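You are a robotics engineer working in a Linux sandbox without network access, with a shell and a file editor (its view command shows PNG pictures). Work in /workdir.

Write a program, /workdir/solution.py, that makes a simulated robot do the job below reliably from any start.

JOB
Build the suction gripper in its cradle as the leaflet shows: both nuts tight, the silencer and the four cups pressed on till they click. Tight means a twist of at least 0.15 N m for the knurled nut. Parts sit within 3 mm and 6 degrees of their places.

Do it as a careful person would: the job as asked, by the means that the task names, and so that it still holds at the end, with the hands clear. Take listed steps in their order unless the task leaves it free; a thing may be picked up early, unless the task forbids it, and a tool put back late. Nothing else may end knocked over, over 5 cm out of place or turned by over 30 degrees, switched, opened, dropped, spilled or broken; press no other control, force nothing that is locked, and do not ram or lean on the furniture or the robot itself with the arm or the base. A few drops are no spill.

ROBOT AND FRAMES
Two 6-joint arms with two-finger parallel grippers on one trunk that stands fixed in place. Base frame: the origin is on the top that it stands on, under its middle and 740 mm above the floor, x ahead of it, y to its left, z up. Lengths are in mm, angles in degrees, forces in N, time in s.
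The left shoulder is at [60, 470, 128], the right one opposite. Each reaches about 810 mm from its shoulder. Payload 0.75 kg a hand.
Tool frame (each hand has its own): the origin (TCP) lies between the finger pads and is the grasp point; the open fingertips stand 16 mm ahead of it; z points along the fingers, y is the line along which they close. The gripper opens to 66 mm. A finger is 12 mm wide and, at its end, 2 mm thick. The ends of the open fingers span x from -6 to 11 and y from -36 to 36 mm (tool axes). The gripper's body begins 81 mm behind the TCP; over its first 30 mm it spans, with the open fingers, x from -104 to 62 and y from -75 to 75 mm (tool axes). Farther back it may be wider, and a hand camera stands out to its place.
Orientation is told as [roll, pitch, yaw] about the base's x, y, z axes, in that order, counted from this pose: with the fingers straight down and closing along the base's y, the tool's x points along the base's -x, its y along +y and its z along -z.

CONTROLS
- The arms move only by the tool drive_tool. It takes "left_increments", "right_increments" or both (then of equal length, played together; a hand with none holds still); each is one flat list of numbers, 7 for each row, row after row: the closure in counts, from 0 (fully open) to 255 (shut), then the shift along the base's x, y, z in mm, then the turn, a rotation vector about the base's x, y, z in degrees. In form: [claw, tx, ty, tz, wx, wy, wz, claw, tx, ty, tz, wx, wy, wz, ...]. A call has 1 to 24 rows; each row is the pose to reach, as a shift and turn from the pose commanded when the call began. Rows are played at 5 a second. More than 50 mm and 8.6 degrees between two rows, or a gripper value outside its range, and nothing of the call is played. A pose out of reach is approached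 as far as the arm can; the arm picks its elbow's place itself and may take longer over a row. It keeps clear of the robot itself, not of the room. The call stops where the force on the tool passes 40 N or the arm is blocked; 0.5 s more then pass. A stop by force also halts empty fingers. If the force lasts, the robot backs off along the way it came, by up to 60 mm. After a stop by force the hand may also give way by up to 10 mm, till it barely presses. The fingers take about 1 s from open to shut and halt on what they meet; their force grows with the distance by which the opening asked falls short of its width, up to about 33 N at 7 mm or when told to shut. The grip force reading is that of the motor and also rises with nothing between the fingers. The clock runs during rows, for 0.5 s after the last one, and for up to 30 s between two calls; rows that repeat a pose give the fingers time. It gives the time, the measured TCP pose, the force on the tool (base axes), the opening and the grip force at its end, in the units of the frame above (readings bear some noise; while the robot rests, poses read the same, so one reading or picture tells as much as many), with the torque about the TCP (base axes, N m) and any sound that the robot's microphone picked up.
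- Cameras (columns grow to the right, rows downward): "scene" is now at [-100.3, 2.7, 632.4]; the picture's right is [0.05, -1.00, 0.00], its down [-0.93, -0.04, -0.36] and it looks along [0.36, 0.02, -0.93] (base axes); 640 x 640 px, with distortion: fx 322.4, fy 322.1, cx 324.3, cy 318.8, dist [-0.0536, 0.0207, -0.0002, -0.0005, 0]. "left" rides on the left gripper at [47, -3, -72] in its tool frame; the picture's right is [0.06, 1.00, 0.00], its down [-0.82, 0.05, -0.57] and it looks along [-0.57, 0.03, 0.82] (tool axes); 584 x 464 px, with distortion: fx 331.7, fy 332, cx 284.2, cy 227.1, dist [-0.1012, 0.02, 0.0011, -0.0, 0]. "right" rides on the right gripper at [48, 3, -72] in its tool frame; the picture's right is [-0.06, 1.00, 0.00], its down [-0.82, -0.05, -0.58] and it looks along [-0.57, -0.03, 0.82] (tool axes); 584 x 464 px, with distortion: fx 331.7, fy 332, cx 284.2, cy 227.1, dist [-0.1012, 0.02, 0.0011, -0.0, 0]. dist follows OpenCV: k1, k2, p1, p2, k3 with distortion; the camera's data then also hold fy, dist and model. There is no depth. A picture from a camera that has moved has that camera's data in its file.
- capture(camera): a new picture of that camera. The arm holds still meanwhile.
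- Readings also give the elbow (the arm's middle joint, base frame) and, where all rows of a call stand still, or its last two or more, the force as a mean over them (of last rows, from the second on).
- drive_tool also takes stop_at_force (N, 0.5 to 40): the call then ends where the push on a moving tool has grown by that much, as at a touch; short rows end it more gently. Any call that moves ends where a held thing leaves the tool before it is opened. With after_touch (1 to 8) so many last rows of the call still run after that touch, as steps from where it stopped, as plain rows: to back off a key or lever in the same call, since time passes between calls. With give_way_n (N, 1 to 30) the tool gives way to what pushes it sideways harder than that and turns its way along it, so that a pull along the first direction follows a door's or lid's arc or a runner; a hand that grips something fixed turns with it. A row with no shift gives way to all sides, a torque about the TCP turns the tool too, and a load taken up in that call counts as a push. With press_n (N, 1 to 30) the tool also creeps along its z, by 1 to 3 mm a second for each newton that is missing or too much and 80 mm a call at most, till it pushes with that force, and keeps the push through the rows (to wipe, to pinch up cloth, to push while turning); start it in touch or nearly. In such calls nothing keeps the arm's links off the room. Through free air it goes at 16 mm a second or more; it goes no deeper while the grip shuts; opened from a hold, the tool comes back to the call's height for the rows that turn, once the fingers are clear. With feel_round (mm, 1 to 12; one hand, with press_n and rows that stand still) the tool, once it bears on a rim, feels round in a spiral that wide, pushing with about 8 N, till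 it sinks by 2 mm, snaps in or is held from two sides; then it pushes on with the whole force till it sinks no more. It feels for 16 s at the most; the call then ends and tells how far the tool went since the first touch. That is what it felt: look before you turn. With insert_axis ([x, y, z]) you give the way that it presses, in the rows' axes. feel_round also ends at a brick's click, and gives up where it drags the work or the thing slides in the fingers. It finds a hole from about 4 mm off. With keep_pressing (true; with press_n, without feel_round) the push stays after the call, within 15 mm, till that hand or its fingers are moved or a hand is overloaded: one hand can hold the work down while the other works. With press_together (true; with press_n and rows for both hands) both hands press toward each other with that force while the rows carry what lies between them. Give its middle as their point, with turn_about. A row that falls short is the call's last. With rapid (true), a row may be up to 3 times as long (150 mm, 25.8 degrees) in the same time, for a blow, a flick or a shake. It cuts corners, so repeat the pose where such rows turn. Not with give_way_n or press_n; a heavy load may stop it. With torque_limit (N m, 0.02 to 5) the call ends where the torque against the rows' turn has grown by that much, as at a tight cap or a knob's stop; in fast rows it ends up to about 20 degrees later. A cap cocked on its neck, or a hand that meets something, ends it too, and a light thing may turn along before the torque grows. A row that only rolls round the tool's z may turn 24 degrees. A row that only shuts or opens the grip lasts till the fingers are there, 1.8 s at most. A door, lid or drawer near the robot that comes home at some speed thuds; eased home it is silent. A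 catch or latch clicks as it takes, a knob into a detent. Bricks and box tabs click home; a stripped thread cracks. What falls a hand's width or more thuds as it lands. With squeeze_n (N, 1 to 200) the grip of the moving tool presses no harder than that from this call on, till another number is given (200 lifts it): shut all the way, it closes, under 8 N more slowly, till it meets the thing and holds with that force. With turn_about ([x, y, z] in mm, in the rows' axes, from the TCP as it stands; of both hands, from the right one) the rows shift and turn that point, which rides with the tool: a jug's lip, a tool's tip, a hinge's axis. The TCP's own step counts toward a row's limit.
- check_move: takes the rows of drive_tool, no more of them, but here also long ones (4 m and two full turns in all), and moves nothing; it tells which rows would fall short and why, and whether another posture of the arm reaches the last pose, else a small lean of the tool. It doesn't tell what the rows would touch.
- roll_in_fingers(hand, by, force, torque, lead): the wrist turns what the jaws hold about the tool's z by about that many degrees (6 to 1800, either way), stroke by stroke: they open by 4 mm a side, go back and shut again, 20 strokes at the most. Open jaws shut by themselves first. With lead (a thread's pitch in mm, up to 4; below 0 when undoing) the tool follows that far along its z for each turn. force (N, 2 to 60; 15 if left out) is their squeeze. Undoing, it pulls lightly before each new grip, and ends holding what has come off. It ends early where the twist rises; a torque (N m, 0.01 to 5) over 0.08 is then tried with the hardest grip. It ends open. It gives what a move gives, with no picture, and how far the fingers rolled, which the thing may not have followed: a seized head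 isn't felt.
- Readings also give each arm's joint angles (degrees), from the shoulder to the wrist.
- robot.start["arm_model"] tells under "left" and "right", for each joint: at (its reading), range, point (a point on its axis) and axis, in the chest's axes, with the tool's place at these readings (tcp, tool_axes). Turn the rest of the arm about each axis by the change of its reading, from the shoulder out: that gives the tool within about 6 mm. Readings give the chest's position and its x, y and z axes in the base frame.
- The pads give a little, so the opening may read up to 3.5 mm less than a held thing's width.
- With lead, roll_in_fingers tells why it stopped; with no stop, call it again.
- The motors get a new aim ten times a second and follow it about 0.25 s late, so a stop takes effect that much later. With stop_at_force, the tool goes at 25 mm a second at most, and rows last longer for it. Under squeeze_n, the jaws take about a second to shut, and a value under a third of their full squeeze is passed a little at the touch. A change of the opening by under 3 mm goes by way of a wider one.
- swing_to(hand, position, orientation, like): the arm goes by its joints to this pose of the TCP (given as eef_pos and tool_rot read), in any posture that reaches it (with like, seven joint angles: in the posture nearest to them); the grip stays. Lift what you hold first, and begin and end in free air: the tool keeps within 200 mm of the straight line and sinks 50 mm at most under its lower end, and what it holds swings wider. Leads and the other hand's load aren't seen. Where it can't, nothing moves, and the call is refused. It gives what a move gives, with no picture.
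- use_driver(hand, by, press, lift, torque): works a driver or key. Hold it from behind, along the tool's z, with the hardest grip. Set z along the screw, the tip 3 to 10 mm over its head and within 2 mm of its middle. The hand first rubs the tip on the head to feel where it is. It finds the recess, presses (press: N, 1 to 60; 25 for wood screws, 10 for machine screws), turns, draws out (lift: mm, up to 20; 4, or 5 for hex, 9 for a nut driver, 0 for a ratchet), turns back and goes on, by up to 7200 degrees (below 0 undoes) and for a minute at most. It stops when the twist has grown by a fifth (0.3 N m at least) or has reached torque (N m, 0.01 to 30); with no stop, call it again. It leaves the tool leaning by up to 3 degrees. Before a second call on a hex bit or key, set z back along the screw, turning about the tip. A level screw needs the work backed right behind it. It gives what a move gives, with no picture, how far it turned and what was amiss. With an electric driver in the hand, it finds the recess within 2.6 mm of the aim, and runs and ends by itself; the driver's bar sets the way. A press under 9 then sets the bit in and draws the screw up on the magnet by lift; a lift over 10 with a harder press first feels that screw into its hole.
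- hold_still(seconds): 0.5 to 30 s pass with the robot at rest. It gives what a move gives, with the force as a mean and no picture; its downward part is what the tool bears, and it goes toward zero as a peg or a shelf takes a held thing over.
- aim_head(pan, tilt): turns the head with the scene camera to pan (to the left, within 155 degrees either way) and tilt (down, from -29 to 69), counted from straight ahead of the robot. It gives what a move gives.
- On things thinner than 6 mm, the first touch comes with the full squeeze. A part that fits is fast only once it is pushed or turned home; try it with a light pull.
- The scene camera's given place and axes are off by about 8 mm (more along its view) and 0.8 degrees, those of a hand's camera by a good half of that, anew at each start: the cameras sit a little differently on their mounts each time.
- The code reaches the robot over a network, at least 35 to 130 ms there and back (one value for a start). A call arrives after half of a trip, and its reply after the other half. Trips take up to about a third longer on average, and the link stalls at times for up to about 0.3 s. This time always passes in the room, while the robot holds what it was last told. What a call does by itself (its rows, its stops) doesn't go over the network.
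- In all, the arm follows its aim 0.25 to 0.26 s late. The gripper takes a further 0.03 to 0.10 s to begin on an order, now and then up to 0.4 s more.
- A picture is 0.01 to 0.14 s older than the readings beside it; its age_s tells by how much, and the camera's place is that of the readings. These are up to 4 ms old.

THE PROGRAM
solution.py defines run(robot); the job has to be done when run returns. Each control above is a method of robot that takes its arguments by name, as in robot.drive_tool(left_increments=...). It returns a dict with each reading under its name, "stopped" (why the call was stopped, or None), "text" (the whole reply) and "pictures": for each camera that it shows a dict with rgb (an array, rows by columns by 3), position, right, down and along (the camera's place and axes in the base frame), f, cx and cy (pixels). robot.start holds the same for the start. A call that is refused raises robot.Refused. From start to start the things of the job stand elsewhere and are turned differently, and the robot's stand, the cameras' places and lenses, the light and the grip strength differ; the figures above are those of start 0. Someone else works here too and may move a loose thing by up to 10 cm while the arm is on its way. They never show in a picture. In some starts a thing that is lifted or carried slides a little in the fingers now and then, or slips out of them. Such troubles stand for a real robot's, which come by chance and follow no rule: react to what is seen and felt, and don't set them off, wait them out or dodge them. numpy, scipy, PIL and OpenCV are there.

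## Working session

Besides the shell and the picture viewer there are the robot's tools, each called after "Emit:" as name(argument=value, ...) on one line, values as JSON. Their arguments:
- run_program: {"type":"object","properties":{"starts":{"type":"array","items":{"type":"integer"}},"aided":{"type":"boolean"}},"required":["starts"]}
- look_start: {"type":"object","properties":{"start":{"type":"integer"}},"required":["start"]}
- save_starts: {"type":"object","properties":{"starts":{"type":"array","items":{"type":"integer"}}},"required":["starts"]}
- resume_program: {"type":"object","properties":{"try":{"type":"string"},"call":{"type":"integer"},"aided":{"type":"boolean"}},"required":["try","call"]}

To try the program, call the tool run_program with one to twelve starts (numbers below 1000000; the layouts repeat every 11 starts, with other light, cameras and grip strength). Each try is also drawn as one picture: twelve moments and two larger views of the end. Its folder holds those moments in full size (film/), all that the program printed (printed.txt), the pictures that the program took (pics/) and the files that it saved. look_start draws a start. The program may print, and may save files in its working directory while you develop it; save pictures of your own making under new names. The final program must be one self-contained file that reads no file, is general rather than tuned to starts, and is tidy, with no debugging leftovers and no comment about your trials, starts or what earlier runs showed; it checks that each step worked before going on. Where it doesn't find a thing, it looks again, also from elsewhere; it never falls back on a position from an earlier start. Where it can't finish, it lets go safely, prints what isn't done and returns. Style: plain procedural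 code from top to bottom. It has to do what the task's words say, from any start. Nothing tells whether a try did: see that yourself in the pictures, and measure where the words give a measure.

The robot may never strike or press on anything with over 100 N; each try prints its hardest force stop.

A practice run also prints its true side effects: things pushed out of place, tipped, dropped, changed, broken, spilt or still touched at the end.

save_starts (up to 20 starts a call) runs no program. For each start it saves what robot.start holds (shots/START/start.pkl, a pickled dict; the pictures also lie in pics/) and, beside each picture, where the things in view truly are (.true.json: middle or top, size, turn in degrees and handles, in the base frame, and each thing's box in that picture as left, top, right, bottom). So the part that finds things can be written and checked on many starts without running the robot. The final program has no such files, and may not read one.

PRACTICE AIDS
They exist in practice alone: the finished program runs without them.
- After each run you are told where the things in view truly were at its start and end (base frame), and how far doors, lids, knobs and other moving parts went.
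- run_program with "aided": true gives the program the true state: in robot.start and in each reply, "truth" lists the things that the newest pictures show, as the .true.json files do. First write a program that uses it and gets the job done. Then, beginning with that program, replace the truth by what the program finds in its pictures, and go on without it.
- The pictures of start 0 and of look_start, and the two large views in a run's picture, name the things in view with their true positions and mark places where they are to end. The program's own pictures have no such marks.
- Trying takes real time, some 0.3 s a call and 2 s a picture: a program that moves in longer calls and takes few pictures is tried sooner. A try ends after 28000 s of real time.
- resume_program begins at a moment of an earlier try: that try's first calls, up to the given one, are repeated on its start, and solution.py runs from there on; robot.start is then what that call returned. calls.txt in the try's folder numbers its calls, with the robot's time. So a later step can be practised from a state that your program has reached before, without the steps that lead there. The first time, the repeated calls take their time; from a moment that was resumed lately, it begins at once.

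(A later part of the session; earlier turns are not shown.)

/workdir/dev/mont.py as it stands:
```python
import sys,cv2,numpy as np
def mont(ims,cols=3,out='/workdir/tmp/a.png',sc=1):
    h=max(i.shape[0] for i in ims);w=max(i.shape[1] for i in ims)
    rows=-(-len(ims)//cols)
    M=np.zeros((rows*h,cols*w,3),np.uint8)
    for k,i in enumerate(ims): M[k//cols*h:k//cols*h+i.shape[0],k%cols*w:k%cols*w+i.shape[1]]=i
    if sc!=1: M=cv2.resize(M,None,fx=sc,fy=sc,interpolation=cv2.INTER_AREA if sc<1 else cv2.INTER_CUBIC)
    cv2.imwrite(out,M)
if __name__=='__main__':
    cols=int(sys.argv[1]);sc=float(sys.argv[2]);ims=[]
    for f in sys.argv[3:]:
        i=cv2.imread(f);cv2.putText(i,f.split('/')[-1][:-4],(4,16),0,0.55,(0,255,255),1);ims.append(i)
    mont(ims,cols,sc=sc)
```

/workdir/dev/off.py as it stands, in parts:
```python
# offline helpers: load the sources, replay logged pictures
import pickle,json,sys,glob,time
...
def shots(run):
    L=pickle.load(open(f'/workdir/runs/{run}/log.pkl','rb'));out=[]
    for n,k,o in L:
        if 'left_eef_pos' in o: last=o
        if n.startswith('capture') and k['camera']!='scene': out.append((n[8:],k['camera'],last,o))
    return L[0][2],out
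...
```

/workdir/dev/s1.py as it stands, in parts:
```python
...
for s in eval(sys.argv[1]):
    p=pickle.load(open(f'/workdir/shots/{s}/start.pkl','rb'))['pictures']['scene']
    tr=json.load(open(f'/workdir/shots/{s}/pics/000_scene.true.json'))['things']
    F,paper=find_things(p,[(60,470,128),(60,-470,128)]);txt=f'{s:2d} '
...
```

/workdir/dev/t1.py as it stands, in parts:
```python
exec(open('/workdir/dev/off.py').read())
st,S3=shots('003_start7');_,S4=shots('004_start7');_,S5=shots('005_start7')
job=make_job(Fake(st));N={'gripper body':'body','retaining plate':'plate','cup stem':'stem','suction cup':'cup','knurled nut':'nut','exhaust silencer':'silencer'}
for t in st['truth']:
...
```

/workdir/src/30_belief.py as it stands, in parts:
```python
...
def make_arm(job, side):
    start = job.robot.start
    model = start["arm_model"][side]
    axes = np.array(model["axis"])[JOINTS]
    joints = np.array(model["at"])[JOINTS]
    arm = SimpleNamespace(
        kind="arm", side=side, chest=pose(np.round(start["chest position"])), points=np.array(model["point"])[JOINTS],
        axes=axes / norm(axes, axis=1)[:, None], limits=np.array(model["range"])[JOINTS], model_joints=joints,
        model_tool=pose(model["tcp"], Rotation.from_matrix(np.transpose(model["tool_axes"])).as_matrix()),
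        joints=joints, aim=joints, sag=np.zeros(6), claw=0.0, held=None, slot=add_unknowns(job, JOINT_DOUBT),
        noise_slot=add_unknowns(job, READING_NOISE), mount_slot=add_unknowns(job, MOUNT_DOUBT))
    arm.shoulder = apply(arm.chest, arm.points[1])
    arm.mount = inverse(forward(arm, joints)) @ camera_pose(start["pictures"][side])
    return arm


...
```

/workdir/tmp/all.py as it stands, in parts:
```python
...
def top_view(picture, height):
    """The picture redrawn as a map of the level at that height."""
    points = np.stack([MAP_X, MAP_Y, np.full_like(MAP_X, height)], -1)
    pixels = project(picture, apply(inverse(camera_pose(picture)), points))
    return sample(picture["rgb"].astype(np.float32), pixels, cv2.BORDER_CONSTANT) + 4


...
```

View /workdir/tmp/a.png

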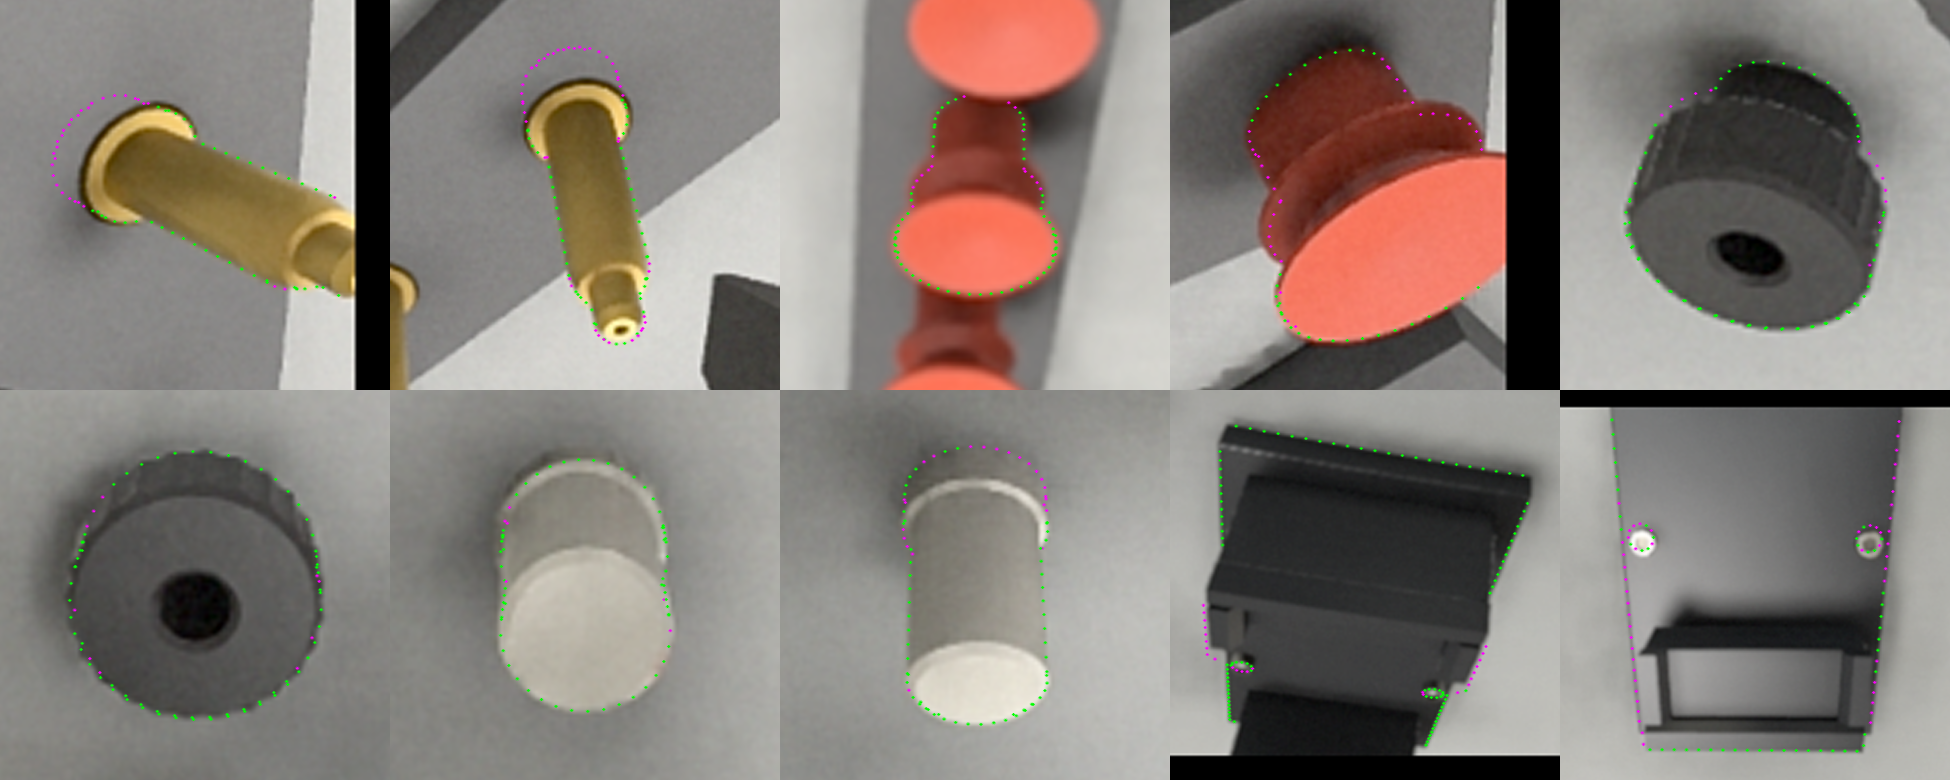

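```bash
cd /workdir/dev; cat > l1.py <<'E'
exec(open('/workdir/dev/off.py').read())
ims=[]
for s in range(11):
    st=pickle.load(open(f'/workdir/shots/{s}/start.pkl','rb'))
    v=top_view(st['pictures']['scene'],10)[::-1,::-1,::-1].clip(0,255).astype(np.uint8).copy()
    cv2.putText(v,str(s),(4,20),0,.7,(0,255,255),2);ims.append(v)
    T=json.load(open(f'/workdir/shots/{s}/pics/000_scene.true.json'))
    T=T if isinstance(T,list) else T['things']
    print(s,[(t['name'],t.get('centre'),t.get('size'),t.get('yaw')) for t in T if t['name'] not in('gripper body','retaining plate','cup stem','suction cup','knurled nut','exhaust silencer','stem holder','cup holder','plate rest')], st['left_eef_pos'],st['right_eef_pos'])
print([t for t in T if t['name'] in ('plate rest','cup holder','stem holder')])
print(st['arm_model']['left'])
mont(ims,3)
E
python3 l1.py
```

```text
0 [] [271.7, 399.4, 288.8] [395.6, -469.1, 203.0]
1 [('black antistatic tote', [500.0, 480.0, 28.0], [200.0, 140.0, 55.0], -92.0), ('price list book', [500.0, -370.0, 8.0], [210.0, 148.0, 16.0], -96.0)] [396.4, 470.5, 248.1] [312.7, -404.3, 254.9]
2 [] [290.1, 301.7, 315.4] [395.4, -469.7, 203.6]
3 [('black antistatic tote', [500.0, 480.0, 28.0], [200.0, 140.0, 55.0], -92.0), ('price list book', [500.0, -370.0, 8.0], [210.0, 148.0, 16.0], -96.0), ('black antistatic tote', [500.0, -740.0, 28.0], [200.0, 140.0, 55.0], -86.0)] [395.6, 469.2, 203.8] [395.7, -469.3, 203.5]
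4 [('price list book', [500.0, -470.0, 8.0], [210.0, 148.0, 16.0], -96.0), ('black antistatic tote', [500.0, 380.0, 28.0], [200.0, 140.0, 55.0], -92.0)] [395.3, 471.1, 203.2] [395.8, -469.4, 203.4]
5 [] [289.3, 202.6, 294.0] [288.4, -12.7, 224.6]
6 [] [304.0, 369.1, 346.5] [395.4, -469.6, 203.7]
7 [('black antistatic tote', [500.0, 480.0, 28.0], [200.0, 140.0, 55.0], -92.0), ('price list book', [500.0, -370.0, 8.0], [210.0, 148.0, 16.0], -96.0)] [394.8, 470.0, 203.0] [309.6, -377.4, 316.1]
8 [('leaflet', [451.0, 93.0, 133.0], [420.0, 193.0, 265.0], -105.0)] [287.9, -3.6, 221.8] [262.3, -326.7, 350.5]
9 [] [348.8, 423.5, 330.0] [395.6, -469.0, 203.5]
10 [('black antistatic tote', [500.0, 480.0, 28.0], [200.0, 140.0, 55.0], -92.0), ('price list book', [500.0, -370.0, 8.0], [210.0, 148.0, 16.0], -96.0)] [396.4, 470.6, 277.9] [297.5, -380.9, 283.6]
[{'name': 'cup holder', 'centre': [126.0, -234.0, 7.0], 'size': [180.0, 40.0, 14.0], 'yaw': -82.0, 'tilt': 0, 'foot_top_z': [0.0, 14.0], 'box': [405, 333, 477, 354]}]
{'at': [-0.09, -3.13, 0.0, 84.2, 0.02, 99.76, -0.14], 'range': [[-175.0, 175.0], [-104.0, 70.0], [0.0, 0.0], [2.0, 178.0], [-175.0, 175.0], [-105.0, 126.0], [-175.0, 175.0]], 'point': [[60.0, 470.0, -48.0], [60.0, 470.0, 0.0], [60.0, 470.0, 0.0], [103.1, 470.1, 302.8], [300.6, 470.4, 333.9], [399.4, 470.5, 349.4], [397.9, 470.5, 244.7]], 'axis': [[0.0, 0.0, -1.0], [-0.0015, 1.0, 0.0], [0.0, 0.0, 0.0], [-0.0015, 1.0, 0.0], [-0.9879, -0.0015, -0.1553], [-0.0015, 1.0, -0.0003], [0.0144, 0.0004, 0.9999]], 'slides': [False, False, False, False, False, False, False], 'tcp': [396.6, 470.5, 149.7], 'tool_axes': [[-0.9999, 0.0002, 0.0136], [0.0002, 1.0, -0.0004], [-0.0136, -0.0004, -0.9999]]}
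```

View /workdir/tmp/a.png

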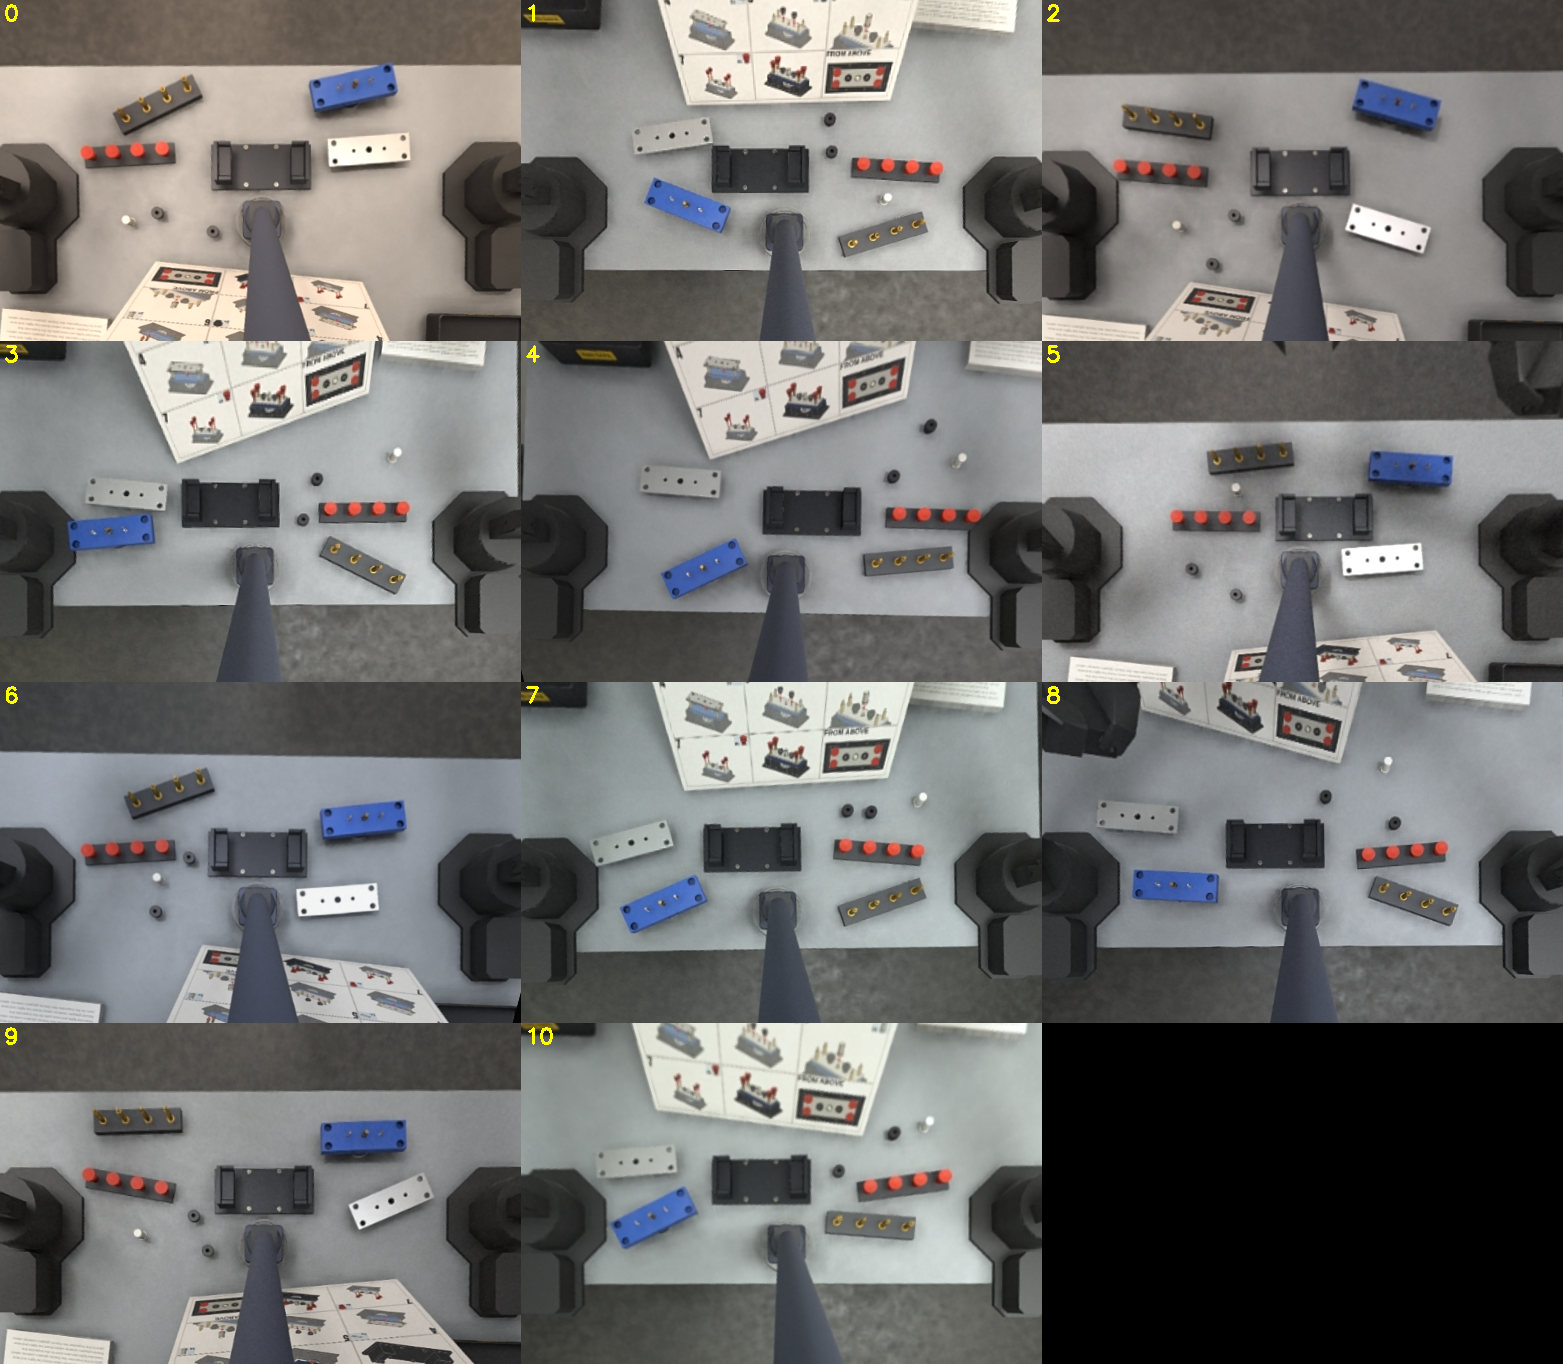

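```bash
cd /workdir; ls runs/005_start0/film; python3 dev/mont.py 2 1 $(ls runs/005_start0/film/* | sed -n '3p;6p;9p;12p'); python3 -c "
import cv2;print(cv2.imread('/workdir/tmp/a.png').shape)"
```

```text
00_0s.png
01_6s.png
02_13s.png
03_23s.png
04_28s.png
05_36s.png
06_42s.png
07_49s.png
08_54s.png
09_64s.png
10_70s.png
11_74s.png
(800, 1280, 3)
```

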